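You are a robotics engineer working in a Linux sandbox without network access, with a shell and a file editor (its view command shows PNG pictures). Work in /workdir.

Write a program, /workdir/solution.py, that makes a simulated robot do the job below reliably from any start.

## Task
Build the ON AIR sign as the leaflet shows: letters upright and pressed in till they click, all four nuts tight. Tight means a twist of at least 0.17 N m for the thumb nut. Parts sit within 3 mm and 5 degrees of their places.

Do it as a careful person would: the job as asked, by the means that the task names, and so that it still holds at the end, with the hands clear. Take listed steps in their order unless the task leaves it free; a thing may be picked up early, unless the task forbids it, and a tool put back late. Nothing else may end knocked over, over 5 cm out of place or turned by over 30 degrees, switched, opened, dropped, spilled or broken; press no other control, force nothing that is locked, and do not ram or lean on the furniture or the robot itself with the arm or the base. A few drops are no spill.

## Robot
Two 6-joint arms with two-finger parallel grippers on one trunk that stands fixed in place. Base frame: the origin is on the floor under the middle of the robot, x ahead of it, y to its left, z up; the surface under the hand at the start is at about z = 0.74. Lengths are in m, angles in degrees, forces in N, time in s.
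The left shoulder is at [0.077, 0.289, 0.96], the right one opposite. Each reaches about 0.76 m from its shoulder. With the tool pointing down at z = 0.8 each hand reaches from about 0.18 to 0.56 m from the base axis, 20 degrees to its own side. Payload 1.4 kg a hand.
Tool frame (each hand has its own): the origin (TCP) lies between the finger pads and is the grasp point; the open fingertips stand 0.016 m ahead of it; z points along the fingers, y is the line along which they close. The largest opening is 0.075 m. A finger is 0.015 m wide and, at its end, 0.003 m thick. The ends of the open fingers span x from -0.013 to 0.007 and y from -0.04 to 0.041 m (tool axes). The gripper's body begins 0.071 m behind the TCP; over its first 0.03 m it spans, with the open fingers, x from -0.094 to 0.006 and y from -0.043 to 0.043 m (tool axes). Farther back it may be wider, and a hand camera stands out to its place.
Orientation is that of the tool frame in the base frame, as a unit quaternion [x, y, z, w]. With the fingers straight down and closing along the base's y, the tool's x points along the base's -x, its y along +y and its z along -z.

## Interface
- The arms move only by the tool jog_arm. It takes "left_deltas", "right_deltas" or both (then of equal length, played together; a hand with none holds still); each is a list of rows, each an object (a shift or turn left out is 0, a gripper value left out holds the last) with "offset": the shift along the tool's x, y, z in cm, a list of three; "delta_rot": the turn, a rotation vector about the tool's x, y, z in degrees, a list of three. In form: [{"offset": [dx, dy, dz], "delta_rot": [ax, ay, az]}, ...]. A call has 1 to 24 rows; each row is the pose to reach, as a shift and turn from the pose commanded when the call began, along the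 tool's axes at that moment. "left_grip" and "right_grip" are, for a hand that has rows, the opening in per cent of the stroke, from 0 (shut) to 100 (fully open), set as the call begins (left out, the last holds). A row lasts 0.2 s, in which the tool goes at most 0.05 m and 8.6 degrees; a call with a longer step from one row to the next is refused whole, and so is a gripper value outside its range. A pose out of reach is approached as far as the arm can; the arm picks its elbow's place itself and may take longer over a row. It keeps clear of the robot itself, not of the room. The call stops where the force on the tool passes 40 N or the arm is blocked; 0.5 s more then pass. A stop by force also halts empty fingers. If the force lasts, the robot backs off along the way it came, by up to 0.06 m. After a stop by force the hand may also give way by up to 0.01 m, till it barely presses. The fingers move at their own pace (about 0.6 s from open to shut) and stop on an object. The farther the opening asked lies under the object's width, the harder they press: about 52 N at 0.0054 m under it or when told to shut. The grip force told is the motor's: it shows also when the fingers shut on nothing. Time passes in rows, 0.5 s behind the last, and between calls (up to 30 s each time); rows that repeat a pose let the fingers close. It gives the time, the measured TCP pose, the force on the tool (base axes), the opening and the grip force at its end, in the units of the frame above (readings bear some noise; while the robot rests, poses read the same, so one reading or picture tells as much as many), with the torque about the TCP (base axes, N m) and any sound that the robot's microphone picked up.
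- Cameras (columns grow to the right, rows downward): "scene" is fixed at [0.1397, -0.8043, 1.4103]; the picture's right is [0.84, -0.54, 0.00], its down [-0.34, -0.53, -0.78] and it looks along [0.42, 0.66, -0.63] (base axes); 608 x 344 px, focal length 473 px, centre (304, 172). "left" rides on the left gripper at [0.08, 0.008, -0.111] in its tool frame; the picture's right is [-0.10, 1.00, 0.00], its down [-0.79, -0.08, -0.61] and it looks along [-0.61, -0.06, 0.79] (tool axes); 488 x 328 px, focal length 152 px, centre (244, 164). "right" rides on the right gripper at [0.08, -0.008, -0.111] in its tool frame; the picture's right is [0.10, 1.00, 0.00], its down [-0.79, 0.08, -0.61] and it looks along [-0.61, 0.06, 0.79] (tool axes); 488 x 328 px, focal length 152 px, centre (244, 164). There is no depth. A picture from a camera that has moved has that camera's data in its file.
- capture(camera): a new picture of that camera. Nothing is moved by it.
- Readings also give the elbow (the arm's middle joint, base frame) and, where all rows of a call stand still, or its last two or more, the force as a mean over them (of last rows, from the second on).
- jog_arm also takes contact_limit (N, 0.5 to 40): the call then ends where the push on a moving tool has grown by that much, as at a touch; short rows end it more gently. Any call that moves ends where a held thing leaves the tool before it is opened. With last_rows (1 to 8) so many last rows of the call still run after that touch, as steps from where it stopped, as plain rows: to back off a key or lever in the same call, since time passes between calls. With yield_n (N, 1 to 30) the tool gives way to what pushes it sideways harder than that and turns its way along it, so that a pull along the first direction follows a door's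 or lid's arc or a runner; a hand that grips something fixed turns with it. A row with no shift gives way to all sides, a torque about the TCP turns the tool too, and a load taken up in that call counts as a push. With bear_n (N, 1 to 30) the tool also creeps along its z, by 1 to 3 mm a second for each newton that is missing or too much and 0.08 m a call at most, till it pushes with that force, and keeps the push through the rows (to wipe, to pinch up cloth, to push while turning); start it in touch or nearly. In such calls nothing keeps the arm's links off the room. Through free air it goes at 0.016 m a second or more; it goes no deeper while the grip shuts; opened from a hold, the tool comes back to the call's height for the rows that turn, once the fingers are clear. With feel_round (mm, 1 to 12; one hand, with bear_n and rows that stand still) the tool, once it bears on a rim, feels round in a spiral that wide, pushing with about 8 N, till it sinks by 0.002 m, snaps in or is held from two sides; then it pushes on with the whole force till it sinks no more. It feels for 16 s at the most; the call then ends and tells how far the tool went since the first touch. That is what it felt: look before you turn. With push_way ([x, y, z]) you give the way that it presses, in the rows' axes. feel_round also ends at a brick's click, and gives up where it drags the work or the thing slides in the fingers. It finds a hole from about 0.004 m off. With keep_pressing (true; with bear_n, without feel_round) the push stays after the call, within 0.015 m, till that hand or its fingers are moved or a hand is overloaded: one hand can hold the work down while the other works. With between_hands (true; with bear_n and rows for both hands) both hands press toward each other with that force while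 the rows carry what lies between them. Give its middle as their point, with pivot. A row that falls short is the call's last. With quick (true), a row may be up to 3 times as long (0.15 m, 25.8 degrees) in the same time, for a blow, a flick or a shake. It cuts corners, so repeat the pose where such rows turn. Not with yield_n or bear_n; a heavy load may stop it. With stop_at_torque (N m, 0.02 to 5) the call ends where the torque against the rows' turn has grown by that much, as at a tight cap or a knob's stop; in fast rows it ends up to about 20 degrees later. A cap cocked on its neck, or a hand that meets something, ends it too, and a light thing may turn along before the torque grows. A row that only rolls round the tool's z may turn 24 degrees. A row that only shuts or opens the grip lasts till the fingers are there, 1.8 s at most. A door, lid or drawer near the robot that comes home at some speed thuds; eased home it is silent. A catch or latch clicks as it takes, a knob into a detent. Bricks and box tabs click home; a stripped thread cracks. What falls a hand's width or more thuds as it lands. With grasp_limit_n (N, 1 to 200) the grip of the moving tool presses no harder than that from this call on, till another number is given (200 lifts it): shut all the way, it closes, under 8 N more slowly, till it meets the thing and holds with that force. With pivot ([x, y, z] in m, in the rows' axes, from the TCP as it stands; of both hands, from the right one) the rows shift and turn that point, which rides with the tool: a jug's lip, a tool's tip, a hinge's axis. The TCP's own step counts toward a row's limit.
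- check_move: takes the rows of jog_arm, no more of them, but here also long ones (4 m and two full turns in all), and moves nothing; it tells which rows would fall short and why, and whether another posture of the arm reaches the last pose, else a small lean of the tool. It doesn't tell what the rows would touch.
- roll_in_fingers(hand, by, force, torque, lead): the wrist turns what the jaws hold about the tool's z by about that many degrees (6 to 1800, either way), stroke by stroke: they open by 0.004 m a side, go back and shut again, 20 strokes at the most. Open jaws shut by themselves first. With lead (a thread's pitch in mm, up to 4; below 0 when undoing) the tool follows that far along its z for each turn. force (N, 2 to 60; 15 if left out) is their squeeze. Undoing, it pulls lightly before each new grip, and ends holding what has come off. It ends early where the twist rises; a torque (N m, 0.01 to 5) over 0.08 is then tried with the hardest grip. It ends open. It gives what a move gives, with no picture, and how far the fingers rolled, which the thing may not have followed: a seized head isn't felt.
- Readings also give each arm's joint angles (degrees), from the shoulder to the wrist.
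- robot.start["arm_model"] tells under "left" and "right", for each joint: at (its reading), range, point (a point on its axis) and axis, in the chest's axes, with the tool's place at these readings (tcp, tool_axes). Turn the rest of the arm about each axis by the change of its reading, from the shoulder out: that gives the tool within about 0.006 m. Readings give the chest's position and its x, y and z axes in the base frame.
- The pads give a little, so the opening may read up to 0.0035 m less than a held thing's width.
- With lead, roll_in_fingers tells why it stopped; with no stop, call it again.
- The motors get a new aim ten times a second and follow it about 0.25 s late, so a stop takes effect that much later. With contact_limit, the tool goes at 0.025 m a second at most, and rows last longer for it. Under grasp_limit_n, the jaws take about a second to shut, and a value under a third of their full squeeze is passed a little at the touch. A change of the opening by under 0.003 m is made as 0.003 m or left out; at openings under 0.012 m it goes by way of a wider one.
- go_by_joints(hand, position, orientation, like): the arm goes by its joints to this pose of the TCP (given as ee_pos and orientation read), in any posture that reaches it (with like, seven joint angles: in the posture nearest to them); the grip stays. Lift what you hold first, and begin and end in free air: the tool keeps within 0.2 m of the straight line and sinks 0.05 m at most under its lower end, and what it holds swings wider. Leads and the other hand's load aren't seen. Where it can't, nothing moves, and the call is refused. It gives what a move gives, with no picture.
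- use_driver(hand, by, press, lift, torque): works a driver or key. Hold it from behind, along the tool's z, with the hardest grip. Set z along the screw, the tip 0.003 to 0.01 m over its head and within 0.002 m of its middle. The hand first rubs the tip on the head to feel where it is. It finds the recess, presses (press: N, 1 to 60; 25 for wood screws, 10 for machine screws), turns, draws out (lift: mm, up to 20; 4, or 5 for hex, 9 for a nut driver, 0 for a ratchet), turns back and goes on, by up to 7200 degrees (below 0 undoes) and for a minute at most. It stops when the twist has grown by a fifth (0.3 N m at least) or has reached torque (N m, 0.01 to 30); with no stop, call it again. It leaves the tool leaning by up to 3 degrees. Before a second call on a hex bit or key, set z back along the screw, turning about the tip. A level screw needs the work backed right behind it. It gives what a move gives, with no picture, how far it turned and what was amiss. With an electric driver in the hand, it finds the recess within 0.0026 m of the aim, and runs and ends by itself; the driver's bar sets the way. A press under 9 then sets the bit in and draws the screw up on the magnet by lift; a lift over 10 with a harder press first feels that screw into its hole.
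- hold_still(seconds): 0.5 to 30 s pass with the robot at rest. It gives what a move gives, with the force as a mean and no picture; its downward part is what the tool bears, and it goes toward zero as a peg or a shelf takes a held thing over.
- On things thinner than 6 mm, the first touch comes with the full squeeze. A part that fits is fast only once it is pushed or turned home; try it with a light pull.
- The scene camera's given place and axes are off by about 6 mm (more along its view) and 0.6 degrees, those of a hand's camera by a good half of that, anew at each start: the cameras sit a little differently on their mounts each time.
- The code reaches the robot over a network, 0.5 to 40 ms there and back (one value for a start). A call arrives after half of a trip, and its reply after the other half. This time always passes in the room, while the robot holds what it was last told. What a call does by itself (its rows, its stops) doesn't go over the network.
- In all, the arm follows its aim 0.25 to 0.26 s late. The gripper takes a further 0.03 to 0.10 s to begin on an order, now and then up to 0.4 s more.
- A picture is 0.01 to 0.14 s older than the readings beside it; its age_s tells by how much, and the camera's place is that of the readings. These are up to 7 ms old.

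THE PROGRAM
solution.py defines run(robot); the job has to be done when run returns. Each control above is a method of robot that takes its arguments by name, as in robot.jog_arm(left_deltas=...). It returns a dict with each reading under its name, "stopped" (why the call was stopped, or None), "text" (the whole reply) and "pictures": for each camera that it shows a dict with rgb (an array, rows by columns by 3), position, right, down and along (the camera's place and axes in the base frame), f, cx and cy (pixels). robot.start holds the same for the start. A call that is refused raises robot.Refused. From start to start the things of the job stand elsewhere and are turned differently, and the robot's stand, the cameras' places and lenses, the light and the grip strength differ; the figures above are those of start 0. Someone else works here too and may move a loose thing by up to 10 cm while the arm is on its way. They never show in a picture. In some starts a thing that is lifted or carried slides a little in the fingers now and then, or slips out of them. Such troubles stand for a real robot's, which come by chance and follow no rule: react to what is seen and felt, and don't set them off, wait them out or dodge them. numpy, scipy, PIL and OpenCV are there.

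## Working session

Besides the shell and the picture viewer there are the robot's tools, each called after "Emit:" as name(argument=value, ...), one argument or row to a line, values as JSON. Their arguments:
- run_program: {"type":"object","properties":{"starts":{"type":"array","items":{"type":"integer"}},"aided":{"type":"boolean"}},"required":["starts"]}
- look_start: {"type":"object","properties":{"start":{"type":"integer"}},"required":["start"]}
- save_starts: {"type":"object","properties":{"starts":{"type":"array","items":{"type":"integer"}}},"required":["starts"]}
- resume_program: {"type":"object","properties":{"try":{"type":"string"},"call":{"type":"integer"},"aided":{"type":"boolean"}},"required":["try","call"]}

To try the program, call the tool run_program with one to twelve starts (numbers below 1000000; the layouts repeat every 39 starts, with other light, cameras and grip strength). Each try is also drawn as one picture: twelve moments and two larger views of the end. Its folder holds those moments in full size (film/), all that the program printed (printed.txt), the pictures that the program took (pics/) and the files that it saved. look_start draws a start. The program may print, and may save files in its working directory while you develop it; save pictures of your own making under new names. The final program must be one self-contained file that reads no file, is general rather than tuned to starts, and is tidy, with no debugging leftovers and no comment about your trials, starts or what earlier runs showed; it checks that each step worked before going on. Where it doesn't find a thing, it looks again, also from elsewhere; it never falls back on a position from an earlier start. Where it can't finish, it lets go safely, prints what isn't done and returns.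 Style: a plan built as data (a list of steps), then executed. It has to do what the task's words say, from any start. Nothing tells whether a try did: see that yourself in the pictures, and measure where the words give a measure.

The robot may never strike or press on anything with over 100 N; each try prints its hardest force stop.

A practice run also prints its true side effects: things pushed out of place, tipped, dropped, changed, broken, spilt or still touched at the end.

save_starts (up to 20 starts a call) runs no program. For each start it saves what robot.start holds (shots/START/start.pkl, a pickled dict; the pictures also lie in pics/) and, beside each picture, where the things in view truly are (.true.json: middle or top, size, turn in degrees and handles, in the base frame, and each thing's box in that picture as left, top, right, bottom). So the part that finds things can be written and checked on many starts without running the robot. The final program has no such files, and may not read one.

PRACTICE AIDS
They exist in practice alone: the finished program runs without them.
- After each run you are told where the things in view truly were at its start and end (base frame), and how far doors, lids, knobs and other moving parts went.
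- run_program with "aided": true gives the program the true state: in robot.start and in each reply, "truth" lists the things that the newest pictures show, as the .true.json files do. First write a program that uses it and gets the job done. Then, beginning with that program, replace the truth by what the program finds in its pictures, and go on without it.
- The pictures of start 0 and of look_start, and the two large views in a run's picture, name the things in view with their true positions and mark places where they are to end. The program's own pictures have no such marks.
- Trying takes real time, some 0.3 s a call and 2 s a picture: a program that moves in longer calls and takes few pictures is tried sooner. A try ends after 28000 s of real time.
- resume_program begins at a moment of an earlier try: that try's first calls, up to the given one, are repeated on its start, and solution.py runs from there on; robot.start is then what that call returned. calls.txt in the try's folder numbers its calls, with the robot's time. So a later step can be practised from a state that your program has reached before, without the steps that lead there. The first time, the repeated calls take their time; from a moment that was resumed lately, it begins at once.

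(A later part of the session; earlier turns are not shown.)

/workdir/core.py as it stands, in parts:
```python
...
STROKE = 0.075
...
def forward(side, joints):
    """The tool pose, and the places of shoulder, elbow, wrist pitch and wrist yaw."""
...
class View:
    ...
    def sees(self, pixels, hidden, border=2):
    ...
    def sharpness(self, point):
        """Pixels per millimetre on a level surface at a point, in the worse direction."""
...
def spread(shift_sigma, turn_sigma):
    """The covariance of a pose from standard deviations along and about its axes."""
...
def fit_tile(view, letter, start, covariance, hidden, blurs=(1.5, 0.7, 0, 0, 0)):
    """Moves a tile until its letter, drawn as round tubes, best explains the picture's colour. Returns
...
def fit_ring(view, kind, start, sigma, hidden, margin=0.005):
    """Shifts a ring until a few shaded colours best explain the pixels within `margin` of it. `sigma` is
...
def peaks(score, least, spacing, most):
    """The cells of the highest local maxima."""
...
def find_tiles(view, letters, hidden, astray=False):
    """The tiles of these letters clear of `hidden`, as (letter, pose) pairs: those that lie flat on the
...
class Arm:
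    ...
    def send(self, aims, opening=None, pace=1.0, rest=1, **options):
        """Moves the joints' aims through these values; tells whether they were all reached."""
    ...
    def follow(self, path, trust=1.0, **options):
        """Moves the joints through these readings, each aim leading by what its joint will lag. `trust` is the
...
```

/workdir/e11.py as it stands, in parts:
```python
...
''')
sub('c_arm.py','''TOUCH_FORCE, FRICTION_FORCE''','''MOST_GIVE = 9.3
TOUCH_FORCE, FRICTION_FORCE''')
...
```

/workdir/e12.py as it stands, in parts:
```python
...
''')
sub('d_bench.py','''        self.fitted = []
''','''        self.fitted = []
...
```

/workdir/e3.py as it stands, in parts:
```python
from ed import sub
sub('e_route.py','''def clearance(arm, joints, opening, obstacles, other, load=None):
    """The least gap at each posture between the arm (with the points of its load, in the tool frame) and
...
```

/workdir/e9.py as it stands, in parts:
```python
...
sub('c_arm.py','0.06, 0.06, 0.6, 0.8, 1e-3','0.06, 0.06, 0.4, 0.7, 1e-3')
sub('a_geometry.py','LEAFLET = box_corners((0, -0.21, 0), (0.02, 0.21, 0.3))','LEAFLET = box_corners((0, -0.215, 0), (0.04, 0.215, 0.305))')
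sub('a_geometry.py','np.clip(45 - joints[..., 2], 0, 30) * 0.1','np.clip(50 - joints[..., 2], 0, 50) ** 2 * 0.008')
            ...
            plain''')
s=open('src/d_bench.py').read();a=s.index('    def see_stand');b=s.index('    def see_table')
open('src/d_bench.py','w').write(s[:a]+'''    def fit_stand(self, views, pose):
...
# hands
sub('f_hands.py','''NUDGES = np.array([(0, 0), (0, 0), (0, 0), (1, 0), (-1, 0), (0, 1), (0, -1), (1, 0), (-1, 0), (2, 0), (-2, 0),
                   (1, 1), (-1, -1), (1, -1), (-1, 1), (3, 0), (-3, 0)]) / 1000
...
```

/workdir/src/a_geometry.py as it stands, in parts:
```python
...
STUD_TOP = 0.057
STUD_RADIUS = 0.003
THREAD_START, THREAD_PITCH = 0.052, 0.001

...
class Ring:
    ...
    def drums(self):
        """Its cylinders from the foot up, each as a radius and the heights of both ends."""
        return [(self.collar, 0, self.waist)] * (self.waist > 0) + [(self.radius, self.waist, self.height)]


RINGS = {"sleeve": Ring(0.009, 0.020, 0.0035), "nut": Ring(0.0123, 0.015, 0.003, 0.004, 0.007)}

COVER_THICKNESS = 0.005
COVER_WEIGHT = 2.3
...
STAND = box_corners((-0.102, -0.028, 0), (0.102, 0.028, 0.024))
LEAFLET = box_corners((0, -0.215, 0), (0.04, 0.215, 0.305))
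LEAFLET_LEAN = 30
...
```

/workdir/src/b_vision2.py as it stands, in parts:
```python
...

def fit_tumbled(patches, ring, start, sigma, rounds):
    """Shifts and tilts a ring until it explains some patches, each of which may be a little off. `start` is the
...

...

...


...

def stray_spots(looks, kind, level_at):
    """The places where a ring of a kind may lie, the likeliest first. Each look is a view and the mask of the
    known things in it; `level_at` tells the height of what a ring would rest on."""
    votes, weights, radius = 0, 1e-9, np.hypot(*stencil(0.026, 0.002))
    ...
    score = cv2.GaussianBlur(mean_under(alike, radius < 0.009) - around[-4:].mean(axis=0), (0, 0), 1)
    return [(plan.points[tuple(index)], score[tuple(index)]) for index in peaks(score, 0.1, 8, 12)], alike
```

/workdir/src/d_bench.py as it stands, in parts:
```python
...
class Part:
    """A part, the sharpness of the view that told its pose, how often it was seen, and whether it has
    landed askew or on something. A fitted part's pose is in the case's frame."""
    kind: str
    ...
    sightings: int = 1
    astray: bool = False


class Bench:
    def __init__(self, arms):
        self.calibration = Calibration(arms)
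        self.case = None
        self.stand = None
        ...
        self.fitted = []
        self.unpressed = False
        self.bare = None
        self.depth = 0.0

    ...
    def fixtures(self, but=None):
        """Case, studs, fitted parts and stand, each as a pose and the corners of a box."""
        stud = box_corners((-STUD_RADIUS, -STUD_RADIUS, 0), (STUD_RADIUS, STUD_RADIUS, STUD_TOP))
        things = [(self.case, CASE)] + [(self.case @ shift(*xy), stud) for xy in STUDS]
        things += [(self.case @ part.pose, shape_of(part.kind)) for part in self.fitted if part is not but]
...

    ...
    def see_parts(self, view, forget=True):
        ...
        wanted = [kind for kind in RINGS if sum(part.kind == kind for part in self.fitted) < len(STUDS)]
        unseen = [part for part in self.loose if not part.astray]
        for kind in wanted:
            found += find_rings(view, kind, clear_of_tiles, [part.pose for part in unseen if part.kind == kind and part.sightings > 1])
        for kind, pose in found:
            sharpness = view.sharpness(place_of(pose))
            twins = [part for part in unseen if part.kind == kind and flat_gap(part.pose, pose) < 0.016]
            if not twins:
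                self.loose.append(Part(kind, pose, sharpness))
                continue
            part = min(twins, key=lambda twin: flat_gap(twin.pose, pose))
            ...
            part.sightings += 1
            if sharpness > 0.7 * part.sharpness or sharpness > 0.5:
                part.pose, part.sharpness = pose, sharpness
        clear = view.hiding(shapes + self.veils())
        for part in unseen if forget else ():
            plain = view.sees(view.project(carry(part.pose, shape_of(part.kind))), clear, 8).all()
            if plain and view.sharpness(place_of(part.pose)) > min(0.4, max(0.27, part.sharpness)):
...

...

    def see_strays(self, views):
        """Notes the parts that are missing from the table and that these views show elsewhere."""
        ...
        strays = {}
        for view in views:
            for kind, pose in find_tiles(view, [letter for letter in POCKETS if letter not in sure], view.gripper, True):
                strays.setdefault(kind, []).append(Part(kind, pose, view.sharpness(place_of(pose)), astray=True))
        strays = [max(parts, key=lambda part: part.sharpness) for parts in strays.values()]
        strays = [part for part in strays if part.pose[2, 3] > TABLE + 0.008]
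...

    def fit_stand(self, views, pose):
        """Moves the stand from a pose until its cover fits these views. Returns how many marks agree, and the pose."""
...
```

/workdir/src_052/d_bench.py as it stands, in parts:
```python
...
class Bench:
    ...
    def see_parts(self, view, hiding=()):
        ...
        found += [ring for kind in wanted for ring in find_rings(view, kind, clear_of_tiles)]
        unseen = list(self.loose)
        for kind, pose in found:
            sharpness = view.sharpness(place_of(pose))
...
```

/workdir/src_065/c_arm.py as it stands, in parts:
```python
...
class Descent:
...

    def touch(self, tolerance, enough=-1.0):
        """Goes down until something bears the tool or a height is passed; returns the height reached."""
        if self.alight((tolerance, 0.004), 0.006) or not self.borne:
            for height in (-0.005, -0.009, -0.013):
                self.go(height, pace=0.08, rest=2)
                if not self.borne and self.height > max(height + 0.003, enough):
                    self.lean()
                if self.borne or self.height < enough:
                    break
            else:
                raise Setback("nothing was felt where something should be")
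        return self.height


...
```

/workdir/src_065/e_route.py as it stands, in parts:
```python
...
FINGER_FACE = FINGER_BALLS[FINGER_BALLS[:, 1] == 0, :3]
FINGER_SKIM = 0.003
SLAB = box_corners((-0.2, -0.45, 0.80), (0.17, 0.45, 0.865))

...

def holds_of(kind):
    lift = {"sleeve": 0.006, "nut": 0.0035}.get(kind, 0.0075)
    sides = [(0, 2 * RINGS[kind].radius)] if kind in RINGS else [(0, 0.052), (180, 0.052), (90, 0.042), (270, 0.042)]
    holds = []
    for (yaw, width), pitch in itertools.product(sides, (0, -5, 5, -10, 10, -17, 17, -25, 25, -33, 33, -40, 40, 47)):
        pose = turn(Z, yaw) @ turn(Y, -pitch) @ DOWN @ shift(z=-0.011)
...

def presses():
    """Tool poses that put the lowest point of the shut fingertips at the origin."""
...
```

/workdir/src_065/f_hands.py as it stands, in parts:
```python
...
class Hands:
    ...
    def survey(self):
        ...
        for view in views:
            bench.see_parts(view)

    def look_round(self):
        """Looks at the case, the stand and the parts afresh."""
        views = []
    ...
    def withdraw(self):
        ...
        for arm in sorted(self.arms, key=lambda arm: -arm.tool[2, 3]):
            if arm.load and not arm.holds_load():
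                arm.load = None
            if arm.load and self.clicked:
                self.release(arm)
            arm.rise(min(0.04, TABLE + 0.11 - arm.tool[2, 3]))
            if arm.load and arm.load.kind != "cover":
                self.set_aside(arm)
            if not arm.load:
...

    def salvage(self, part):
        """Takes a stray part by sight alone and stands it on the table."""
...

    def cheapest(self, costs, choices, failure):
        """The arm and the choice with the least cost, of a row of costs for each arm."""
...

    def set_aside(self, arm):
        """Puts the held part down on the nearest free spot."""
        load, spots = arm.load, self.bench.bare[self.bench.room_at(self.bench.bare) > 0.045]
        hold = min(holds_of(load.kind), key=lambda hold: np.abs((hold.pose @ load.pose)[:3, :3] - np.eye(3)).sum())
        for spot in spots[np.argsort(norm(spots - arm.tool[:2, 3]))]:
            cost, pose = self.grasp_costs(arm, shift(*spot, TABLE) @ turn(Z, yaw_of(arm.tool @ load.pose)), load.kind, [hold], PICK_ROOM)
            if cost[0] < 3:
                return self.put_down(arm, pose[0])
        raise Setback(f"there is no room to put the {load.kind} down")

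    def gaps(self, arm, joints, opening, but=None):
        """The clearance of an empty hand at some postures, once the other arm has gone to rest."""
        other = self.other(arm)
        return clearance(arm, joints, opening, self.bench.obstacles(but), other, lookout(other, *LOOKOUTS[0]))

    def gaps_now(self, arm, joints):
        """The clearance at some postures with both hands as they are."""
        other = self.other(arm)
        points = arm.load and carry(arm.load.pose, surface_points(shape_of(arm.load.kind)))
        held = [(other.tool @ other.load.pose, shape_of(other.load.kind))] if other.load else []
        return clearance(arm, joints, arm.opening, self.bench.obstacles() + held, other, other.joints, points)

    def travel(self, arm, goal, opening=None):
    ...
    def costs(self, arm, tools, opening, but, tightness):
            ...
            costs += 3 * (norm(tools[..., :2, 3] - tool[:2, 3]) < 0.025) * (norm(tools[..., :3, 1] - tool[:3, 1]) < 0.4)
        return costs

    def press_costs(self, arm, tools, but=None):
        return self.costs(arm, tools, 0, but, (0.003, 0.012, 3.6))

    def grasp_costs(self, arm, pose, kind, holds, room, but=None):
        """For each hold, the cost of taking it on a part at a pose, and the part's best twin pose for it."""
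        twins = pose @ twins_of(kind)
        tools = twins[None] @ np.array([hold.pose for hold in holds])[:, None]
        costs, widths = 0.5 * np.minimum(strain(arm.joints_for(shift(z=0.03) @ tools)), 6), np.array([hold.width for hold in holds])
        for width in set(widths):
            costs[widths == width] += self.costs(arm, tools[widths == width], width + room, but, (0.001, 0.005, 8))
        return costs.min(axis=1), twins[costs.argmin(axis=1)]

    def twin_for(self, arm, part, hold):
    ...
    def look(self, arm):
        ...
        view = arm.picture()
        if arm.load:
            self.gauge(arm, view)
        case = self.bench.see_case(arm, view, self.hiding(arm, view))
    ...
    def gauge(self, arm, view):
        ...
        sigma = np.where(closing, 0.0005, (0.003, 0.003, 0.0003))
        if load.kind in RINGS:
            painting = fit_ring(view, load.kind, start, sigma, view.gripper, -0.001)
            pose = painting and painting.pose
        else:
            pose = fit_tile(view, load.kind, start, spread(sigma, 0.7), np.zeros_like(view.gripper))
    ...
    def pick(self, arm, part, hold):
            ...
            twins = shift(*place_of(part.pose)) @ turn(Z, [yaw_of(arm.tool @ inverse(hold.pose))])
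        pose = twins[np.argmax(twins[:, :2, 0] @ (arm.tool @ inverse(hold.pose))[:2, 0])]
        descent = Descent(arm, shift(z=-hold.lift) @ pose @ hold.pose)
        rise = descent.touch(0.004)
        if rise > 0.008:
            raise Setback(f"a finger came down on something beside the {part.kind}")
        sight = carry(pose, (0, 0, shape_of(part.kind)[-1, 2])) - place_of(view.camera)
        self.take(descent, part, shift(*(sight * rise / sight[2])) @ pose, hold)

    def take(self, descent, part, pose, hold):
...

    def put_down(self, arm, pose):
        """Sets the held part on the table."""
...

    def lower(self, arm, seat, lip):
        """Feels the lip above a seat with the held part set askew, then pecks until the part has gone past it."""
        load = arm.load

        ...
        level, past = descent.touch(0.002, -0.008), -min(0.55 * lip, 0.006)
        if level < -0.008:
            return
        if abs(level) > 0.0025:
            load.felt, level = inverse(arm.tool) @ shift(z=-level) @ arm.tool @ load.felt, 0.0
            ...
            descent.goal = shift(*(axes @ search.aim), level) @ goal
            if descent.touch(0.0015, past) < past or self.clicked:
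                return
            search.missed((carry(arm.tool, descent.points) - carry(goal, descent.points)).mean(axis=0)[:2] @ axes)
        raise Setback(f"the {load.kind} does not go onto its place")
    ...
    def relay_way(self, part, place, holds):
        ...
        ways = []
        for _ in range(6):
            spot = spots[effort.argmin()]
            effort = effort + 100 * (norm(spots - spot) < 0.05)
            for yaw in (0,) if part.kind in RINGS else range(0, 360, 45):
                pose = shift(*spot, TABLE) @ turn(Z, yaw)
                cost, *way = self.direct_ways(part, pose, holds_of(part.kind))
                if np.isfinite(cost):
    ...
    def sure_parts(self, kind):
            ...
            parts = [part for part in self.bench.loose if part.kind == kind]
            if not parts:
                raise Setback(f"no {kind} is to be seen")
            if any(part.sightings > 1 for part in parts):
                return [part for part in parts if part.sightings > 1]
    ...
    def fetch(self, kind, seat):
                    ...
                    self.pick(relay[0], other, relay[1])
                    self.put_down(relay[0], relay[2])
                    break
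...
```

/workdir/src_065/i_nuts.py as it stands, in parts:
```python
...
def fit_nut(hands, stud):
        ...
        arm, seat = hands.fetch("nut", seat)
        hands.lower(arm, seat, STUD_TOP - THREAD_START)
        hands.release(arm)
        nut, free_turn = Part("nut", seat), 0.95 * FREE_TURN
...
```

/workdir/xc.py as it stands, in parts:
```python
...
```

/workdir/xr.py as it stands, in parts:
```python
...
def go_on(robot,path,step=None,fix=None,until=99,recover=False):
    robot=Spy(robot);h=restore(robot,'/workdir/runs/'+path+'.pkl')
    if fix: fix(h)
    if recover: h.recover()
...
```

```bash
cd /workdir; python3 - <<'E'
from ed import sub
s=open('src/b_vision2.py').read()
a=s.index('def fit_tumbled');b=s.index('def stray_spots')
s=s[:a]+'''def fit_tumbled(patches, ring, start, sigma):
    """Shifts and tilts a ring until it explains some patches, of which all but the first may be a little off.
    `start` is the pose of its middle. Returns the share of the contrast left unexplained, and the new such pose."""
    def pose_at(step):
        return shift(*step[:3]) @ start @ small_motion(np.r_[0, 0, 0, step[3:], 0])

    def layers_at(patch, step):
        return patch.layers(ring, pose_at(step) @ shift(z=-ring.height / 2))

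    prior = np.diag(np.r_[sigma, np.full(3 * len(patches) - 3, 0.002)] ** -2)
    shares = [np.c_[np.eye(5), np.kron(unit[1:], np.eye(5, 3))] for unit in np.eye(len(patches))]
    state, probes = np.zeros(len(prior)), np.array([2e-4, 2e-4, 2e-4, 1, 1])
    for _ in range(5):
        information, pull = prior.copy(), -prior @ state
        for patch, share in zip(patches, shares):
            layers = layers_at(patch, share @ state)
            colours, error = patch.explain(layers, patch.rgb), patch.unexplained(layers).ravel()
            slopes = np.array([(layers_at(patch, share @ state + step) - layers) @ colours for step in np.diag(probes)])
            slopes = share.T @ ((slopes - layers @ patch.explain(layers, slopes)).reshape(5, -1) / probes[:, None])
            weighted = slopes / (error ** 2 + 4 * error.var() + 1e-4) / 6
            information, pull = information + weighted @ slopes.T, pull + weighted @ error
        state = state + np.linalg.solve(information, pull)
    left = [patch.unexplained(layers_at(patch, share @ state)).var() / patch.unexplained(patch.sectors).var()
            for patch, share in zip(patches, shares)]
    return np.exp(np.log(left).mean()), pose_at(state[:5])


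def see_tumbled(views, kind, point, level_at, likely_axis=(0, 0, 0)):
    """The pose of a ring whose middle is near a point, and the share of the contrast that it leaves unexplained.
    A ring that leans is thought less likely than one that stands or lies. The first view counts most."""
    ring, level = RINGS[kind], level_at(point[None, :2])[0]
    views = [view for view in views if view.sees(view.project(point), view.gripper, 6)]
    if not views:
        return None, 1.0

    def rested(middle):
        sight = place_of(middle) - place_of(views[0].camera)
        return shift(*(sight * (level - ring.lowest(middle @ shift(z=-ring.height / 2))) / sight[2])) @ middle

    leans = range(0, 181 if ring.waist else 91, 45)
    guesses = [(lean, shift(*point) @ turn(Z, yaw) @ turn(Y, lean)) for lean in leans for yaw in range(0, 360, 45 if lean % 180 else 360)]
    for blur in (0.0015, 0.0):
        patches, fits = [Patch(view, place_of(guesses[0][1]), blur) for view in views], []
        for lean, middle in guesses:
            sigma = (0.006, 0.006, 0.001, 20 if lean % 180 else 1, 20 if lean % 90 else 1)
            unexplained, middle = fit_tumbled(patches, ring, rested(middle), sigma)
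            fits.append((unexplained * (1.4 if lean % 90 else 1) * (0.6 if middle[:3, 2] @ likely_axis > 0.8 else 1), lean, middle))
        fits.sort(key=lambda fit: fit[0])
        guesses = [fit[1:] for fit in fits[:8]]
    return rested(fits[0][2]) @ shift(z=-ring.height / 2), fits[0][0]


'''+s[b:]
s=s.replace("peaks(score, 0.1, 8, 12)], alike","peaks(score, 0.15, 8, 40)]").replace('"""The places where a ring of a kind may lie, the likeliest first. Each look is a view and the mask of the\n    known things in it;','"""The places that look like a ring of a kind, each with how much it does. Each look is a view and the mask\n    of the known things in it;')
open('src/b_vision2.py','w').write(s)
sub('a_geometry.py','''[(self.radius, self.waist, self.height)]
''','''[(self.radius, self.waist, self.height)]

    def lowest(self, pose):
        """The height of its lowest point in a pose."""
        return min(carry(pose, circle(radius, z))[:, Z].min() for radius, *ends in self.drums for z in ends)
''')
sub('a_geometry.py','''LEAFLET = box''','''STAND_BLOCKS = [box_corners((x - 0.012, -0.028, 0), (x + 0.012, 0.028, 0.024)) for x in (-0.09, 0.09)]
LEAFLET = box''')
# bench
sub('d_bench.py','''    """A part, the sharpness of the view that told its pose, how often it was seen, and whether it has
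    landed askew or on something. A fitted part's pose is in the case's frame."""''','''    """A part, the sharpness of the view that told its pose, how often it was seen, whether it may not stand
    upright on the table, and whether its way up is unknown. A fitted part's pose is in the case's frame."""''')
sub('d_bench.py','''    astray: bool = False
''','''    astray: bool = False
    doubtful: bool = False

    @property
    def middle(self):
        return carry(self.pose, shape_of(self.kind).mean(axis=0))
''')
sub('d_bench.py','''        self.unpressed = False
''','''        self.decoys = []
        self.surveyed = False
        self.unpressed = False
''')
sub('d_bench.py','''        unseen = [part for part in self.loose if not part.astray]
''','''        unseen = list(self.loose)
''')
sub('d_bench.py','''[part.pose for part in unseen if part.kind == kind and part.sightings > 1])
''','''[part.pose for part in unseen if part.kind == kind and
                                                             part.sightings > 1 and not part.astray])
''')
sub('d_bench.py','''                self.loose.append(Part(kind, pose, sharpness))
''','''                fallen = self.surveyed and kind in RINGS
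                self.loose.append(Part(kind, pose, sharpness, astray=fallen, doubtful=fallen))
''')
sub('d_bench.py','''            if sharpness > 0.7 * part.sharpness or sharpness > 0.5:''','''            if (sharpness > 0.7 * part.sharpness or sharpness > 0.5) and not part.astray:''')
sub('d_bench.py','''        for part in unseen if forget else ():
''','''        for part in [part for part in unseen if forget and not (part.astray and part.sightings > 1)]:
''')
s=open('src/d_bench.py').read()
a=s.index('    def see_strays');b=s.index('    def fit_stand')
s=s[:a]+'''    def see_stray_tiles(self, views):
        """Notes the tiles that are missing from the table and that these views show elsewhere."""
        sure = [part.kind for part in self.loose if part.sightings > 1] + self.letters
        strays = {}
        for view in views:
            for kind, pose in find_tiles(view, [letter for letter in POCKETS if letter not in sure], view.gripper, True):
                strays.setdefault(kind, []).append(Part(kind, pose, view.sharpness(place_of(pose)), 2, astray=True, doubtful=True))
        strays = [max(parts, key=lambda part: part.sharpness) for parts in strays.values()]
        strays = [part for part in strays if part.pose[2, 3] > TABLE + 0.008]
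        self.loose = [part for part in self.loose if part.kind not in [stray.kind for stray in strays]] + strays

    def see_stray_ring(self, views, kind, places):
        """If a ring of a kind is missing, notes what looks most like it in these views, near one of some places."""
        known = [(part.kind, part.pose) for part in self.loose if part.sightings > 1]
        known += [(part.kind, self.case @ part.pose) for part in self.fitted if part.kind in RINGS]
        if sum(other == kind for other, _ in known) >= len(STUDS):
            return
        shapes = [carry(pose, shape_of(other)) for other, pose in known] + [carry(self.case @ shift(*xy), STUD) for xy in STUDS]
        shapes += [carry(self.stand, block) for block in STAND_BLOCKS] + [carry(self.leaflet @ shift(z=0.04), LEAFLET[:4])]
        looks, strays = [(view, view.hiding(shapes)) for view in views], []
        spots = [(score - 1.5 * norm(places - spot[:2]).min(), spot) for spot, score in stray_spots(looks, kind, self.level_at)
                 if all(norm((spot - decoy)[:2]) > 0.015 for decoy in self.decoys)]
        for score, spot in sorted(spots, key=lambda pair: -pair[0])[:5]:
            plain = [view for view, hidden in looks if view.sees(view.project(spot), hidden, 8)]
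            pose, unexplained = see_tumbled(sorted(plain, key=lambda view: -view.sharpness(spot))[:2], kind, spot, self.level_at)
            strays += [(score - unexplained, pose)] * (pose is not None)
        if strays:
            stray = Part(kind, max(strays, key=lambda pair: pair[0])[1], sightings=2, astray=True, doubtful=True)
            self.loose = [part for part in self.loose if part.sightings > 1 or flat_gap(part.pose, stray.pose) > 0.02] + [stray]

'''+s[b:]
s=s.replace('''        stud = box_corners((-STUD_RADIUS, -STUD_RADIUS, 0), (STUD_RADIUS, STUD_RADIUS, STUD_TOP))
''','').replace("shift(*xy), stud) for","shift(*xy), STUD) for")
open('src/d_bench.py','w').write(s)
sub('a_geometry.py','STUD_RADIUS = 0.003\n','STUD = box_corners((-0.003, -0.003, 0), (0.003, 0.003, STUD_TOP))\n')
# holds
sub('e_route.py','''def presses():''','''def holds_on_stray(kind, pose):
    """The holds on a part that has fallen into a pose. A ring is taken from above with the fingers closing level."""
    if kind not in RINGS:
        return holds_of(kind)
    ring, axis = RINGS[kind], pose[:3, Z]
    sides = [(yaw, 2 * ring.radius, ring.waist) for yaw in range(0, 360, 15 if abs(axis[Z]) > 0.95 else 180)]
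    sides += [(yaw, ring.height, 0) for yaw in (90, 270) if abs(axis[Z]) < 0.3]
    holds = []
    for (yaw, width, low), hold in itertools.product(sides, holds_of(kind)):
        x, y, _ = carry(pose, (0, 0, (low + ring.height) / 2))
        foot = shift(x, y, ring.lowest(pose) + LEAST_LIFT - hold.lift) @ turn(Z, yaw + np.degrees(np.arctan2(axis[Y], axis[X])))
        holds.append(Hold(inverse(pose) @ foot @ hold.pose, width, hold.pitch, LEAST_LIFT))
    return holds


def tumble_of(kind, poses):
    """How far parts are from upright; a sleeve may stand on either end."""
    lean = lean_of(poses)
    return np.minimum(lean, 180 - lean) if kind == "sleeve" else lean


def unrest(kind, poses):
    """The cost of letting parts go in these poses: high unless they come to stand upright, infinite where they would topple."""
    tumble = tumble_of(kind, poses)
    tilt = np.abs(wrapped(tumble, 90))
    return np.where(tilt < 16, (tumble - wrapped(tumble, 90)) / 5 + tilt / 4, np.inf)


def presses():''')
sub('e_route.py','''    lift = {"sleeve": 0.006, "nut": 0.0035}''','''    lift = {"sleeve": 0.006, "nut": LEAST_LIFT}''')
sub('e_route.py','''FINGER_SKIM = 0.003
''','''FINGER_SKIM, LEAST_LIFT = 0.003, 0.0035
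''')
sub('e_route.py','''    for (yaw, width), pitch in itertools.product(sides, (0, -5, 5, -10, 10, -17, 17, -25, 25, -33, 33, -40, 40, 47)):''','''    for (yaw, width), pitch in itertools.product(sides, PITCHES):''')
sub('e_route.py','''def holds_of(kind):''','''PITCHES = (0, -5, 5, -10, 10, -17, 17, -25, 25, -33, 33, -40, 40, 47)


def holds_of(kind):''')
# hands
sub('f_hands.py','''            bench.see_parts(view)

    def look_round''','''            bench.see_parts(view)
        bench.surveyed = True

    def look_round''')
sub('f_hands.py','''        for view in views:
            self.bench.see_parts(view)
        self.bench.see_strays(views)
''','''        self.bench.loose = [part for part in self.bench.loose if not part.doubtful]
        for view in views:
            self.bench.see_parts(view)
        self.bench.see_stray_tiles(views)
        for kind in RINGS:
            self.bench.see_stray_ring(views, kind, np.array([tool[:2, 3] for _, tool in self.mishaps]))
''')
s=open('src/f_hands.py').read()
a=s.index('    def salvage(');b=s.index('    def cheapest')
s=s[:a]+'''    def inspect(self, part, views):
        """Measures a stray part anew, above all in the first of some views."""
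        if part.kind in RINGS:
            pose, unexplained = see_tumbled(views, part.kind, part.middle, self.bench.level_at, part.pose[:3, Z] * (not part.doubtful))
        else:
            pose, unexplained = fit_tile(views[0], part.kind, part.pose, spread(0.008, 8), views[0].gripper, (3, 2, 1.2, 0.6, 0, 0, 0)), 0
        if pose is None or unexplained > 0.7:
            self.bench.loose.remove(part)
            self.bench.decoys.append(part.middle)
            raise Setback(f"the fallen {part.kind} is not where it was")
        part.pose = pose

    def salvage_way(self, part, arms):
        """The arm and the hold by which a stray part can best be taken and turned toward upright."""
        holds, settings = holds_on_stray(part.kind, part.pose), turn(Y, -np.array(PITCHES)) @ DOWN
        rests = [unrest(part.kind, settings @ inverse(hold.pose)).min() + abs(hold.pitch) / 10 for hold in holds]
        costs = [self.hold_costs(arm, part.pose[None], holds, PICK_ROOM, part)[:, 0] + rests + (0 if arm in arms else np.inf) for arm in self.arms]
        return self.cheapest(costs, holds, f"the fallen {part.kind} cannot be taken")

    def salvage(self, part):
        """Looks closely at a stray part and, unless it stands on the table after all, takes it and sets it aside."""
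        views = [self.look(self.watch(carry(part.pose, shape_of(part.kind)), self.arms))[0]]
        self.inspect(part, views)
        if part.pose[2, 3] < TABLE + 0.004 and lean_of(part.pose) < 6:
            part.pose, part.astray, part.doubtful = shift(*part.pose[:2, 3], TABLE) @ turn(Z, yaw_of(part.pose)), False, False
            return
        arm, hold = self.salvage_way(part, self.arms)
        self.travel(arm, self.hover(arm, part.pose @ hold.pose), hold.width + PICK_ROOM)
        views.insert(0, self.look(arm)[0])
        self.inspect(part, views)
        hold = self.salvage_way(part, [arm])[1]
        self.travel(arm, self.hover(arm, part.pose @ hold.pose), hold.width + PICK_ROOM)
        self.bench.decoys.append(part.middle)
        if part.kind in RINGS:
            self.seize(arm, part, part.pose, hold, views[0], -0.007)
        else:
            descent = Descent(arm, part.pose @ hold.pose)
            descent.alight((0.004, 0.004), 0.008)
            self.take(descent, part, part.pose, hold)
        self.bench.decoys.clear()
        self.set_aside(arm)

'''+s[b:]
a=s.index('    def set_aside(');b=s.index('    def gaps(')
s=s[:a]+'''    def set_aside(self, arm):
        """Puts the held part down on a free spot near by, as upright as the hand can. If that is not upright,
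        the spot lets the hand take it again from either side and turn it on."""
        load, spots = arm.load, self.bench.bare[self.bench.room_at(self.bench.bare) > 0.045]
        spots = spots[np.argsort(norm(spots - arm.tool[:2, 3]))]
        places = (np.array([shift(*spot, TABLE) for spot in np.vstack([spots[:15], spots[15:400:8]])])[:, None] @ twins_of("nut")).reshape(-1, 4, 4)
        settings = {hold.pitch: hold.pose for hold in holds_of(load.kind)[:len(PITCHES)]}
        rests = {pitch: unrest(load.kind, pose @ load.pose) + abs(pitch) / 10 for pitch, pose in settings.items()}

        def costs_at(pitch):
            return self.costs(arm, places @ settings[pitch], load.width + PICK_ROOM, None, (0.001, 0.005, 8))

        for pitch in sorted((pitch for pitch in PITCHES if np.isfinite(rests[pitch])), key=rests.get):
            costs = costs_at(pitch)
            effort = costs + 10 * norm(places[:, :2, 3] - arm.tool[:2, 3]) + np.abs(arm.joints_for(places @ settings[pitch]) - arm.joints).max(axis=1) / 90
            if tumble_of(load.kind, settings[pitch] @ load.pose) > 45:
                effort += np.minimum(costs_at(min(PITCHES)) + costs_at(max(PITCHES)), 10)
            if costs.min() < 5:
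                return self.put_down(arm, places[np.argmin(np.where(costs < 5, effort, np.inf))] @ settings[pitch])
        raise Setback(f"there is no room to put the {load.kind} down")

'''+s[b:]
open('src/f_hands.py','w').write(s)
sub('f_hands.py','''    def grasp_costs(self, arm, pose, kind, holds, room, but=None):
        """For each hold, the cost of taking it on a part at a pose, and the part's best twin pose for it."""
        twins = pose @ twins_of(kind)
        tools = twins[None] @ np.array([hold.pose for hold in holds])[:, None]
''','''    def hold_costs(self, arm, poses, holds, room, but):
        """The cost of taking each hold on a part in each of some poses."""
        tools = poses[None] @ np.array([hold.pose for hold in holds])[:, None]
''')
sub('f_hands.py','''        return costs.min(axis=1), twins[costs.argmin(axis=1)]
''','''        return costs

    def grasp_costs(self, arm, pose, kind, holds, room, but=None):
        """For each hold, the cost of taking it on a part at a pose, and the part's best twin pose for it."""
        twins = pose @ twins_of(kind)
        costs = self.hold_costs(arm, twins, holds, room, but)
        return costs.min(axis=1), twins[costs.argmin(axis=1)]
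''')
sub('f_hands.py','''        if load.kind in RINGS:
            painting = fit_ring(view, load.kind, start, sigma, view.gripper, -0.001)
''','''        if load.kind in RINGS:
            faces_camera = carry(inverse(start), place_of(view.camera))[Z] > 0.03
            painting = fit_ring(view, load.kind, start, sigma, view.gripper, -0.001) if faces_camera else None
''')
sub('f_hands.py','''        pose = twins[np.argmax(twins[:, :2, 0] @ (arm.tool @ inverse(hold.pose))[:2, 0])]
        descent = Descent(arm, shift(z=-hold.lift) @ pose @ hold.pose)
        rise = descent.touch(0.004)
        if rise > 0.008:
            raise Setback(f"a finger came down on something beside the {part.kind}")
        sight = carry(pose, (0, 0, shape_of(part.kind)[-1, 2])) - place_of(view.camera)
        self.take(descent, part, shift(*(sight * rise / sight[2])) @ pose, hold)
''','''        self.seize(arm, part, twins[np.argmax(twins[:, :2, 0] @ (arm.tool @ inverse(hold.pose))[:2, 0])], hold, view)

    def seize(self, arm, part, pose, hold, view, deepest=-1.0):
        """Feels for the ground beside a part, corrects the pose that a view gave it by that, and takes it."""
        descent = Descent(arm, shift(z=-hold.lift) @ pose @ hold.pose)
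        rise = descent.touch(0.004, deepest)
        if rise > 0.008:
            raise Setback(f"a finger came down on something beside the {part.kind}")
        sight = carry(pose, (0, 0, shape_of(part.kind)[-1, 2])) - place_of(view.camera)
        self.take(descent, part, shift(*(sight * rise * (rise > deepest) / sight[2])) @ pose, hold)
''')
s=open('src/f_hands.py').read()
a=s.index('    def put_down(');b=s.index('    def lower(')
s=s[:a]+'''    def put_down(self, arm, tool):
        """Sets the held part on the table, with the tool at about a pose."""
        self.travel(arm, self.hover(arm, tool, 0.02))
        self.look(arm)
        Descent(arm, tool).touch(0.005)
        part = Part(arm.load.kind, arm.tool @ arm.load.pose, sightings=2)
        arm.glide(arm.tool)
        part.astray = tumble_of(part.kind, part.pose) > 45
        if not part.astray:
            part.pose = shift(*part.middle[:2], TABLE) @ turn(Z, yaw_of(part.pose))
        self.bench.loose.append(part)
        self.release(arm, PICK_ROOM)

'''+s[b:]
s=s.replace("self.put_down(relay[0], relay[2])","self.put_down(relay[0], relay[2] @ inverse(relay[0].load.pose))")
s=s.replace('''        for _ in range(6):
            for part in [part for part in self.bench.loose if part.kind == kind and part.astray]:
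                self.salvage(part)
            place = self.bench.case @ seat
            parts = sorted(self.sure_parts(kind), key=lambda part: flat_gap(part.pose, place))
''','''        for _ in range(10):
            place = self.bench.case @ seat
            parts = sorted(self.sure_parts(kind), key=lambda part: (not part.astray, flat_gap(part.pose, place)))
            if parts[0].astray:
                self.salvage(parts[0])
                continue
''')
s=s.replace('''then pecks until the part has gone past it."""''','''then pecks until the part has gone past it.
        Returns the descent whose goal is on the lip."""''').replace('''        if level < -0.008:
            return
''','''        if level < -0.008:
            return descent
''').replace('''or self.clicked:
                return
''','''or self.clicked:
                return descent
''')
open('src/f_hands.py','w').write(s)
sub('i_nuts.py','''        hands.lower(arm, seat, STUD_TOP - THREAD_START)
''','''        past_thread_start = THREAD_START - STUD_TOP - 0.0035
        if hands.lower(arm, seat, STUD_TOP - THREAD_START).sink((-0.008, -0.011), past_thread_start) < past_thread_start:
            arm.load.pose = arm.load.felt = arm.load.pose @ shift(z=RINGS["nut"].height) @ turn(Y, 180)
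            raise Setback("the nut slides over the thread: it is upside down")
''')
sub('c_arm.py','''        if self.alight((tolerance, 0.004), 0.006) or not self.borne:
            for height in (-0.005, -0.009, -0.013):
                self.go(height, pace=0.08, rest=2)
                if not self.borne and self.height > max(height + 0.003, enough):
                    self.lean()
                if self.borne or self.height < enough:
                    break
            else:
                raise Setback("nothing was felt where something should be")
        return self.height
''','''        if self.alight((tolerance, 0.004), 0.006) or not self.borne:
            if self.sink((-0.005, -0.009, -0.013), enough) >= enough and not self.borne:
                raise Setback("nothing was felt where something should be")
        return self.height
''')
sub('c_arm.py','''    def touch(self''','''    def sink(self, heights, enough):
        """Goes down through some heights until something bears the tool or it is low enough; returns its height."""
        for height in heights:
            self.go(height, pace=0.08, rest=2)
            if not self.borne and self.height > max(height + 0.003, enough):
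                self.lean()
            if self.borne or self.height < enough:
                break
        return self.height

    def touch(self''')
E
sed -i "s/^traced(Bench,'see_strays'.*/traced(Bench,'see_stray_ring',lambda r,b,*a:[(p.kind,1000*p.middle,'lean %.0f'%lean_of(p.pose),p.sightings) for p in b.loose if p.astray])\ntraced(Hands,'inspect',lambda r,h,p,v:(p.kind,1000*p.middle,'lean %.0f'%lean_of(p.pose),[(t[0],t[2]) for t in true(h.robot,p.kind) if norm(t[0]-p.middle)<.04]))\ntraced(Hands,'salvage_way',lambda r,h,p,a:(r[0].name,r[1].pitch,r[1].width))\ntraced(Hands,'put_down',lambda r,h,a,t:(1000*h.bench.loose[-1].middle,'lean %.0f'%lean_of(h.bench.loose[-1].pose),'tool lean %.0f'%(180-lean_of(t))))\ntraced(Descent,'sink',lambda r,d,hs,e:(hs,round(1000*r,1),d.arm.force[2]))/" dev.py; grep -n STUD_RADIUS src/*; python3 build.py final; ./st.sh 2 2>/dev/null | head -3; for r in 063_start16 063_start0 063_start3; do grep -n "CHECKPOINT\|SETBACK" runs/$r/log.txt | sed -n '12,20p' | cut -c1-90 | tr '\n' ';'; echo; done
```

```text
import ok
## runs/065_start23 07:20..

## runs/065_start26 07:20..
586:CHECKPOINT s9 397;636:CHECKPOINT s10 427;672:CHECKPOINT s11 455;845:CHECKPOINT s12 585;865:SETBACK the arm was stopped on its way < fit_nut g lower travel go;866:CHECKPOINT r597 597;1193:SETBACK the nut does not get tight < run carry_out carry_out fit_nut tighten_nut;1194:CHECKPOINT r856 856;1644:SETBACK the nut does not get tight < run carry_out carry_out fit_nut tighten_nut;
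752:CHECKPOINT s11 509;1017:CHECKPOINT s12 711;1230:CHECKPOINT s13 874;1239:SETBACK the nut cannot be taken so < g pick find <lambda> twin_for;1240:CHECKPOINT r880 880;1454:CHECKPOINT s14 1041;1463:SETBACK the arm was stopped on its way down < g pick g touch go;1464:CHECKPOINT r1046 1046;1544:SETBACK the arm was stopped on its way < fit_nut fetch put_down travel go;
604:CHECKPOINT s11 412;623:SETBACK the arm was stopped on its way < fit_nut g lower travel go;624:CHECKPOINT r423 423;911:CHECKPOINT s12 631;1130:CHECKPOINT s13 795;1288:CHECKPOINT s14 917;1289:SETBACK no nut is to be seen < carry_out carry_out fit_nut fetch sure_parts;1290:CHECKPOINT r917 917;1333:SETBACK no nut is to be seen < carry_out carry_out fit_nut fetch sure_parts;
```

```bash
cd /workdir; python3 - <<'E'
from ed import sub
sub('d_bench.py','''        spots = [(score - 1.5 * norm(places - spot[:2]).min(), spot) for spot, score in stray_spots(looks, kind, self.level_at)
                 if all(norm((spot - decoy)[:2]) > 0.015 for decoy in self.decoys)]
''','''        spots = [(score - 1.5 * norm(places - spot[:2]).min() - 0.25 * sum(norm((spot - decoy)[:2]) < 0.02 for decoy in self.decoys), spot)
                 for spot, score in stray_spots(looks, kind, self.level_at)]
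''')
sub('f_hands.py','''        self.bench.decoys.clear()
''','''        self.bench.decoys.pop()
''')
E
sed -i "s/^    if fix: fix(h)/    h.bench.__dict__.setdefault('decoys',[]);h.bench.__dict__.setdefault('surveyed',True)\n    if fix: fix(h)/" xr.py; cat xs.py; cat > x2.py <<'E'
def run(robot): go_on(robot,'063_start16/ck/r597',recover=True,until=13)
E
python3 build.py dev.py xc.py xr.py xs.py x2.py; cat sl.sh
```

```text
_tn=tighten_nut
def tighten_nut(hands,nut,free_turn):
    a,t=turning_way(hands,nut);say('TURNING',a.name,len(t),'pitch %.0f'%(180-lean_of(t[0])))
    if lean_of(t[0])<178: _tn(hands,nut,free_turn)
import ok
#!/bin/bash
# sl.sh run from to : log between two calls
R=runs/$1; [ -d $R ] || R=$(ls -d runs/$1* | tail -1)
awk -v a=$2 -v b=$3 '/^  #/{n=substr($1,2)+0} n>=a&&n<=b' $R/log.txt | sed "s/{'grasp_limit_n': \([0-9]*\), '[a-z]*_grip': \([0-9]*\)[^}]*}/G\1,\2/; s/ jog_//; s/; the commanded.*//; s/carry_out //g; s/ T [-0-9.]*//; s/([0-9.]*s)//" | tr -s ' ' | awk '/capture/{printf "(pic %s) ",$3;next}{print}' | cut -c1-${4:-200}
```

Emit:
resume_program(
  try="063_start16",
  call=597,
  aided=true,
)

```text
start 16: the program ran to its end; ended at 1238 s after 111 calls; force stops 0; side effects: none; picture: runs/066_start16/film.png
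truly, at the start (base frame, m): sign case middle [0.417, 0.02, 0.768], turned -89.0 degrees; spacer sleeve middle [0.307, -0.068, 0.75], turned 22.0 degrees; spacer sleeve middle [0.424, -0.21, 0.75], turned -70.0 degrees; spacer sleeve middle [0.28, 0.065, 0.75], turned -4.0 degrees; spacer sleeve middle [0.482, -0.275, 0.75], turned -22.0 degrees; clear cover middle [0.547, -0.012, 0.802], turned -77.0 degrees; red letter tile middle [0.275, 0.246, 0.749], turned -8.0 degrees; orange letter tile middle [0.472, 0.256, 0.749], turned -85.0 degrees; yellow letter tile middle [0.269, 0.454, 0.749], turned 24.0 degrees; green letter tile middle [0.429, 0.357, 0.749], turned 172.0 degrees; blue letter tile middle [0.635, 0.211, 0.749], turned 168.0 degrees; thumb nut middle [0.271, -0.017, 0.747], turned -49.0 degrees; thumb nut middle [0.399, -0.275, 0.747], turned 142.0 degrees; thumb nut middle [0.286, -0.155, 0.747], turned 23.0 degrees; thumb nut middle [0.285, -0.239, 0.747], turned 165.0 degrees; cover stand middle [0.547, -0.012, 0.752], turned -77.0 degrees
truly, at the end (base frame, m): sign case middle [0.417, 0.021, 0.768], turned -89.0 degrees; spacer sleeve middle [0.45, 0.184, 0.771], turned 170.0 degrees; spacer sleeve middle [0.455, -0.141, 0.771], turned -84.0 degrees; spacer sleeve middle [0.378, 0.182, 0.771], turned 28.0 degrees; spacer sleeve middle [0.383, -0.142, 0.771], turned -22.0 degrees; clear cover middle [0.416, 0.022, 0.783], turned -89.0 degrees; red letter tile middle [0.415, 0.137, 0.766], turned -89.0 degrees; orange letter tile middle [0.416, 0.085, 0.766], turned -89.0 degrees; yellow letter tile middle [0.417, 0.009, 0.766], turned -89.0 degrees; green letter tile middle [0.418, -0.043, 0.766], turned 91.0 degrees; blue letter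 tile middle [0.418, -0.095, 0.766], turned -89.0 degrees; thumb nut middle [0.45, 0.183, 0.793], turned -21.0 degrees; thumb nut middle [0.399, -0.275, 0.747], turned 142.0 degrees; thumb nut middle [0.378, 0.182, 0.799], turned -97.0 degrees; thumb nut middle [0.285, -0.239, 0.747], turned 165.0 degrees
```

```bash
cd /workdir; cat > hl.sh <<'E'
#!/bin/bash
# hl.sh run [width]: high-level log
R=runs/$1; [ -d $R ] || R=$(ls -d runs/$1* | tail -1)
grep -v "^  #\|^ALIGHT\|^STROKE\|^LOOK\|^CHECKP\|^TOUCH\|^RELAY\|^TURNING" $R/log.txt | sed 's/np.float64//g; s/array(//g; s/carry_out //g; s/([0-9.]*s)//; s/\([0-9]\{3\}\)\.[0-9]*/\1/g' | tr -s ' ' | grep -v "^SINK ((-0.005\|^SEE_STRAY_RING \[\]" | cut -c1-${2:-170}
E
chmod +x hl.sh; ./hl.sh 066
```

```text
SEE_STRAY_RING [('nut', [ 258, -123, 747 ]), 'lean 0', 2)] 
SEE_STRAY_RING [('nut', [ 258, -123, 747 ]), 'lean 0', 2)] 
RECOVERED [('nut', [404, -280], 15), ('nut', [290, -244], 13), ('nut', [258, -124], 2)]
=====STEP 12 tighten a nut on stud 2 cpu 7 real 1127 sim 1101
INSPECT ('nut', [ 258, -121, 747 ]), 'lean 178', [([0.253, -0.119, 0.747], 180)]) 
SALVAGE_WAY ('left', 47, 0.0246) 
INSPECT ('nut', [ 260, -124, 747 ]), 'lean 179', [([0.253, -0.119, 0.747], 180)]) 
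SALVAGE_WAY ('left', 47, 0.0246) 
TAKE ('left', 'nut', 47, [ 260, -120, 757]), 'lean 179') 
PUT_DOWN ([261, 46.17, 755]), 'lean 92', 'tool lean 40') 
INSPECT ('nut', [259, 46.42, 752]), 'lean 89', [([0.251, 0.049, 0.752], 90)]) 
SALVAGE_WAY ('left', 47, 0.0246) 
INSPECT ('nut', [260, 45.06, 752]), 'lean 89', [([0.251, 0.049, 0.752], 90)]) 
SALVAGE_WAY ('left', 47, 0.0246) 
TAKE ('left', 'nut', 47, [259 , 41.33, 754]), 'lean 89') 
PUT_DOWN ([260, 60.6 , 747 ]), 'lean 0', 'tool lean 40') 
TAKE ('left', 'nut', 0, [260, 60.3 , 740]), 'lean 0') 
PICK ('left', 'nut', 0, 0.0246, [ 1.26, -0.26, 0.07, -0. , -0. , 0. ])) 
LOWER [ 0.79 -0.12 0.23 0.04 -0.37 -0.11] 
SINK ((-0.008, -0.011), (-5.2), (3.5)) 
```

```bash
cd /workdir; cat > x2.py <<'E'
def run(robot): go_on(robot,'063_start3/ck/r423',recover=True,until=12)
E
python3 build.py dev.py xc.py xr.py xs.py x2.py
```

```text
import ok
```

Emit:
resume_program(
  try="063_start3",
  call=423,
  aided=true,
)

```text
start 3: the program ran to its end; ended at 798 s after 78 calls; force stops 0; side effects: none; picture: runs/067_start3/film.png
truly, at the start (base frame, m): sign case middle [0.423, -0.025, 0.768], turned -91.0 degrees; spacer sleeve middle [0.233, -0.291, 0.75], turned -80.0 degrees; spacer sleeve middle [0.261, 0.003, 0.75], turned -177.0 degrees; spacer sleeve middle [0.286, -0.18, 0.75], turned 30.0 degrees; spacer sleeve middle [0.468, -0.377, 0.75], turned -15.0 degrees; clear cover middle [0.525, 0.0, 0.802], turned -90.0 degrees; red letter tile middle [0.35, 0.224, 0.749], turned -48.0 degrees; orange letter tile middle [0.583, 0.276, 0.749], turned 84.0 degrees; yellow letter tile middle [0.369, 0.372, 0.749], turned -163.0 degrees; green letter tile middle [0.314, 0.05, 0.749], turned -165.0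 degrees; blue letter tile middle [0.302, 0.137, 0.749], turned 29.0 degrees; thumb nut middle [0.595, 0.055, 0.747], turned -147.0 degrees; thumb nut middle [0.317, -0.021, 0.747], turned 33.0 degrees; thumb nut middle [0.377, -0.357, 0.747], turned -171.0 degrees; thumb nut middle [0.51, -0.27, 0.747], turned 73.0 degrees; cover stand middle [0.525, 0.0, 0.752], turned -90.0 degrees
truly, at the end (base frame, m): sign case middle [0.423, -0.025, 0.768], turned -91.0 degrees; spacer sleeve middle [0.384, -0.186, 0.771], turned -143.0 degrees; spacer sleeve middle [0.463, 0.136, 0.771], turned 156.0 degrees; spacer sleeve middle [0.391, 0.137, 0.771], turned -158.0 degrees; spacer sleeve middle [0.456, -0.188, 0.771], turned 90.0 degrees; clear cover middle [0.424, -0.024, 0.783], turned -91.0 degrees; red letter tile middle [0.425, 0.091, 0.766], turned -91.0 degrees; orange letter tile middle [0.424, 0.039, 0.766], turned -91.0 degrees; yellow letter tile middle [0.423, -0.037, 0.766], turned -91.0 degrees; green letter tile middle [0.422, -0.089, 0.766], turned -91.0 degrees; blue letter tile middle [0.42, -0.141, 0.766], turned -92.0 degrees; thumb nut middle [0.595, 0.055, 0.747], turned -147.0 degrees; thumb nut middle [0.462, 0.136, 0.799], turned 79.0 degrees; thumb nut middle [0.377, -0.357, 0.747], turned -171.0 degrees; thumb nut middle [0.51, -0.27, 0.747], turned 73.0 degrees
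```

```bash
cd /workdir; ./hl.sh 067
```

```text
SEE_STRAY_RING [('nut', [413, 59.16, 795 ]), 'lean 5', 2)] 
RECOVERED [('nut', [598, 50], 17), ('nut', [517, -267], 1), ('nut', [386, -357], 7), ('nut', [414, 59], 2)]
=====STEP 11 tighten a nut on stud 1 cpu 22 real 600 sim 702
INSPECT ('nut', [413, 59.01, 794]), 'lean 0', [([0.407, 0.058, 0.793], 0)]) 
SALVAGE_WAY ('left', 0, 0.0246) 
INSPECT ('nut', [413, 59.15, 794]), 'lean 0', [([0.407, 0.058, 0.793], 0)]) 
SALVAGE_WAY ('left', 0, 0.0246) 
TAKE ('left', 'nut', 0, [413, 59.33, 787]), 'lean 0') 
PUT_DOWN ([281, -3.42, 747 ]), 'lean 0', 'tool lean 0') 
TAKE ('left', 'nut', 0, [280, -2.7 , 741]), 'lean 0') 
PICK ('left', 'nut', 0, 0.0246, [ 1.27, -0.09, 2.4 , 0. , -0. , 0. ])) 
LOWER [ 0.28 -1.6 2.51 -0.12 -0.84 -0.29] 
SINK ((-0.008, -0.011), (-4.8), (3.59)) 
```

```bash
cd /workdir; python3 - <<'E'
from ed import sub
sub('d_bench.py','''        self.decoys = []
''','''        self.missing = set()
        self.decoys = []
''')
sub('d_bench.py','''        known = [(part.kind, part.pose) for part in self.loose if part.sightings > 1]
''','''        known = [(part.kind, part.pose) for part in self.loose if part.sightings > 1 or not part.doubtful]
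''')
sub('f_hands.py','''        for kind in RINGS:
            self.bench.see_stray_ring''','''        for kind in self.bench.missing & set(RINGS):
            self.bench.see_stray_ring''')
sub('f_hands.py','''            if arm.load and not arm.holds_load():
                arm.load = None
''','''            if arm.load and not arm.holds_load():
                self.bench.missing.add(arm.load.kind)
                arm.load = None
''')
sub('f_hands.py','''            if not parts:
                raise Setback''','''            if not parts:
                self.bench.missing.add(kind)
                raise Setback''')
sub('f_hands.py','''        if arm.load:
            self.gauge(arm, view)''','''        if arm.load and arm.load.kind != "cover":
            self.gauge(arm, view)''')
sub('f_hands.py','''            self.bench.loose.remove(part)
            self.bench.decoys.append(part.middle)
''','''            self.bench.loose.remove(part)
            self.bench.missing.add(part.kind)
            self.bench.decoys.append(part.middle)
''')
sub('f_hands.py','''                self.salvage(parts[0])
''','''                self.salvage(parts[0])
                self.bench.missing.discard(kind)
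''')
E
sed -i "s/h.bench.__dict__.setdefault('decoys',\[\])/h.bench.__dict__.setdefault('decoys',[]);h.bench.__dict__.setdefault('missing',set())/" xr.py
cat > x3.py <<'E'
_lower=Hands.lower;DROPPED=set()
def _drop(h,arm,seat,lip):
    rng=np.random.default_rng(h.robot.n)
    if arm.load.kind in KINDS and h.step not in DROPPED:
        DROPPED.add(h.step)
        if not h.other(arm).load: h.rest(h.other(arm))
        goal=h.hover(arm,h.bench.case@shift(z=lip)@seat@inverse(arm.load.pose),.018);path=route(arm,goal,lambda j:h.gaps_now(arm,j))
        if path is not None:
            P=place_of(forward(arm.side,np.vstack([arm.joints,path]))[0]);s=np.cumsum(norm(np.diff(P,axis=0)));u=rng.uniform(.15,.9)*s[-1];k=int(np.searchsorted(s,u))
            J=np.vstack([arm.joints,path]);f=(u-(s[k-1] if k else 0))/(s[k]-(s[k-1] if k else 0));mid=J[k]+f*(J[k+1]-J[k]);nxt=J[k]+min(1,f+.03/(s[k]-(s[k-1] if k else 0)))*(J[k+1]-J[k])
            arm.follow(list(path[:k])+[mid]);say('DROP',arm.load.kind,1000*place_of(arm.tool));arm.send([nxt+arm.lead],opening=arm.load.width+.012,rest=3)
            raise Setback('dropped')
    return _lower(h,arm,seat,lip)
Hands.lower=_drop
def tighten_nut(hands,nut,free_turn): pass
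KINDS=list(RINGS)
E
python3 build.py dev.py xc.py xr.py x3.py
```

```text
import ok
```

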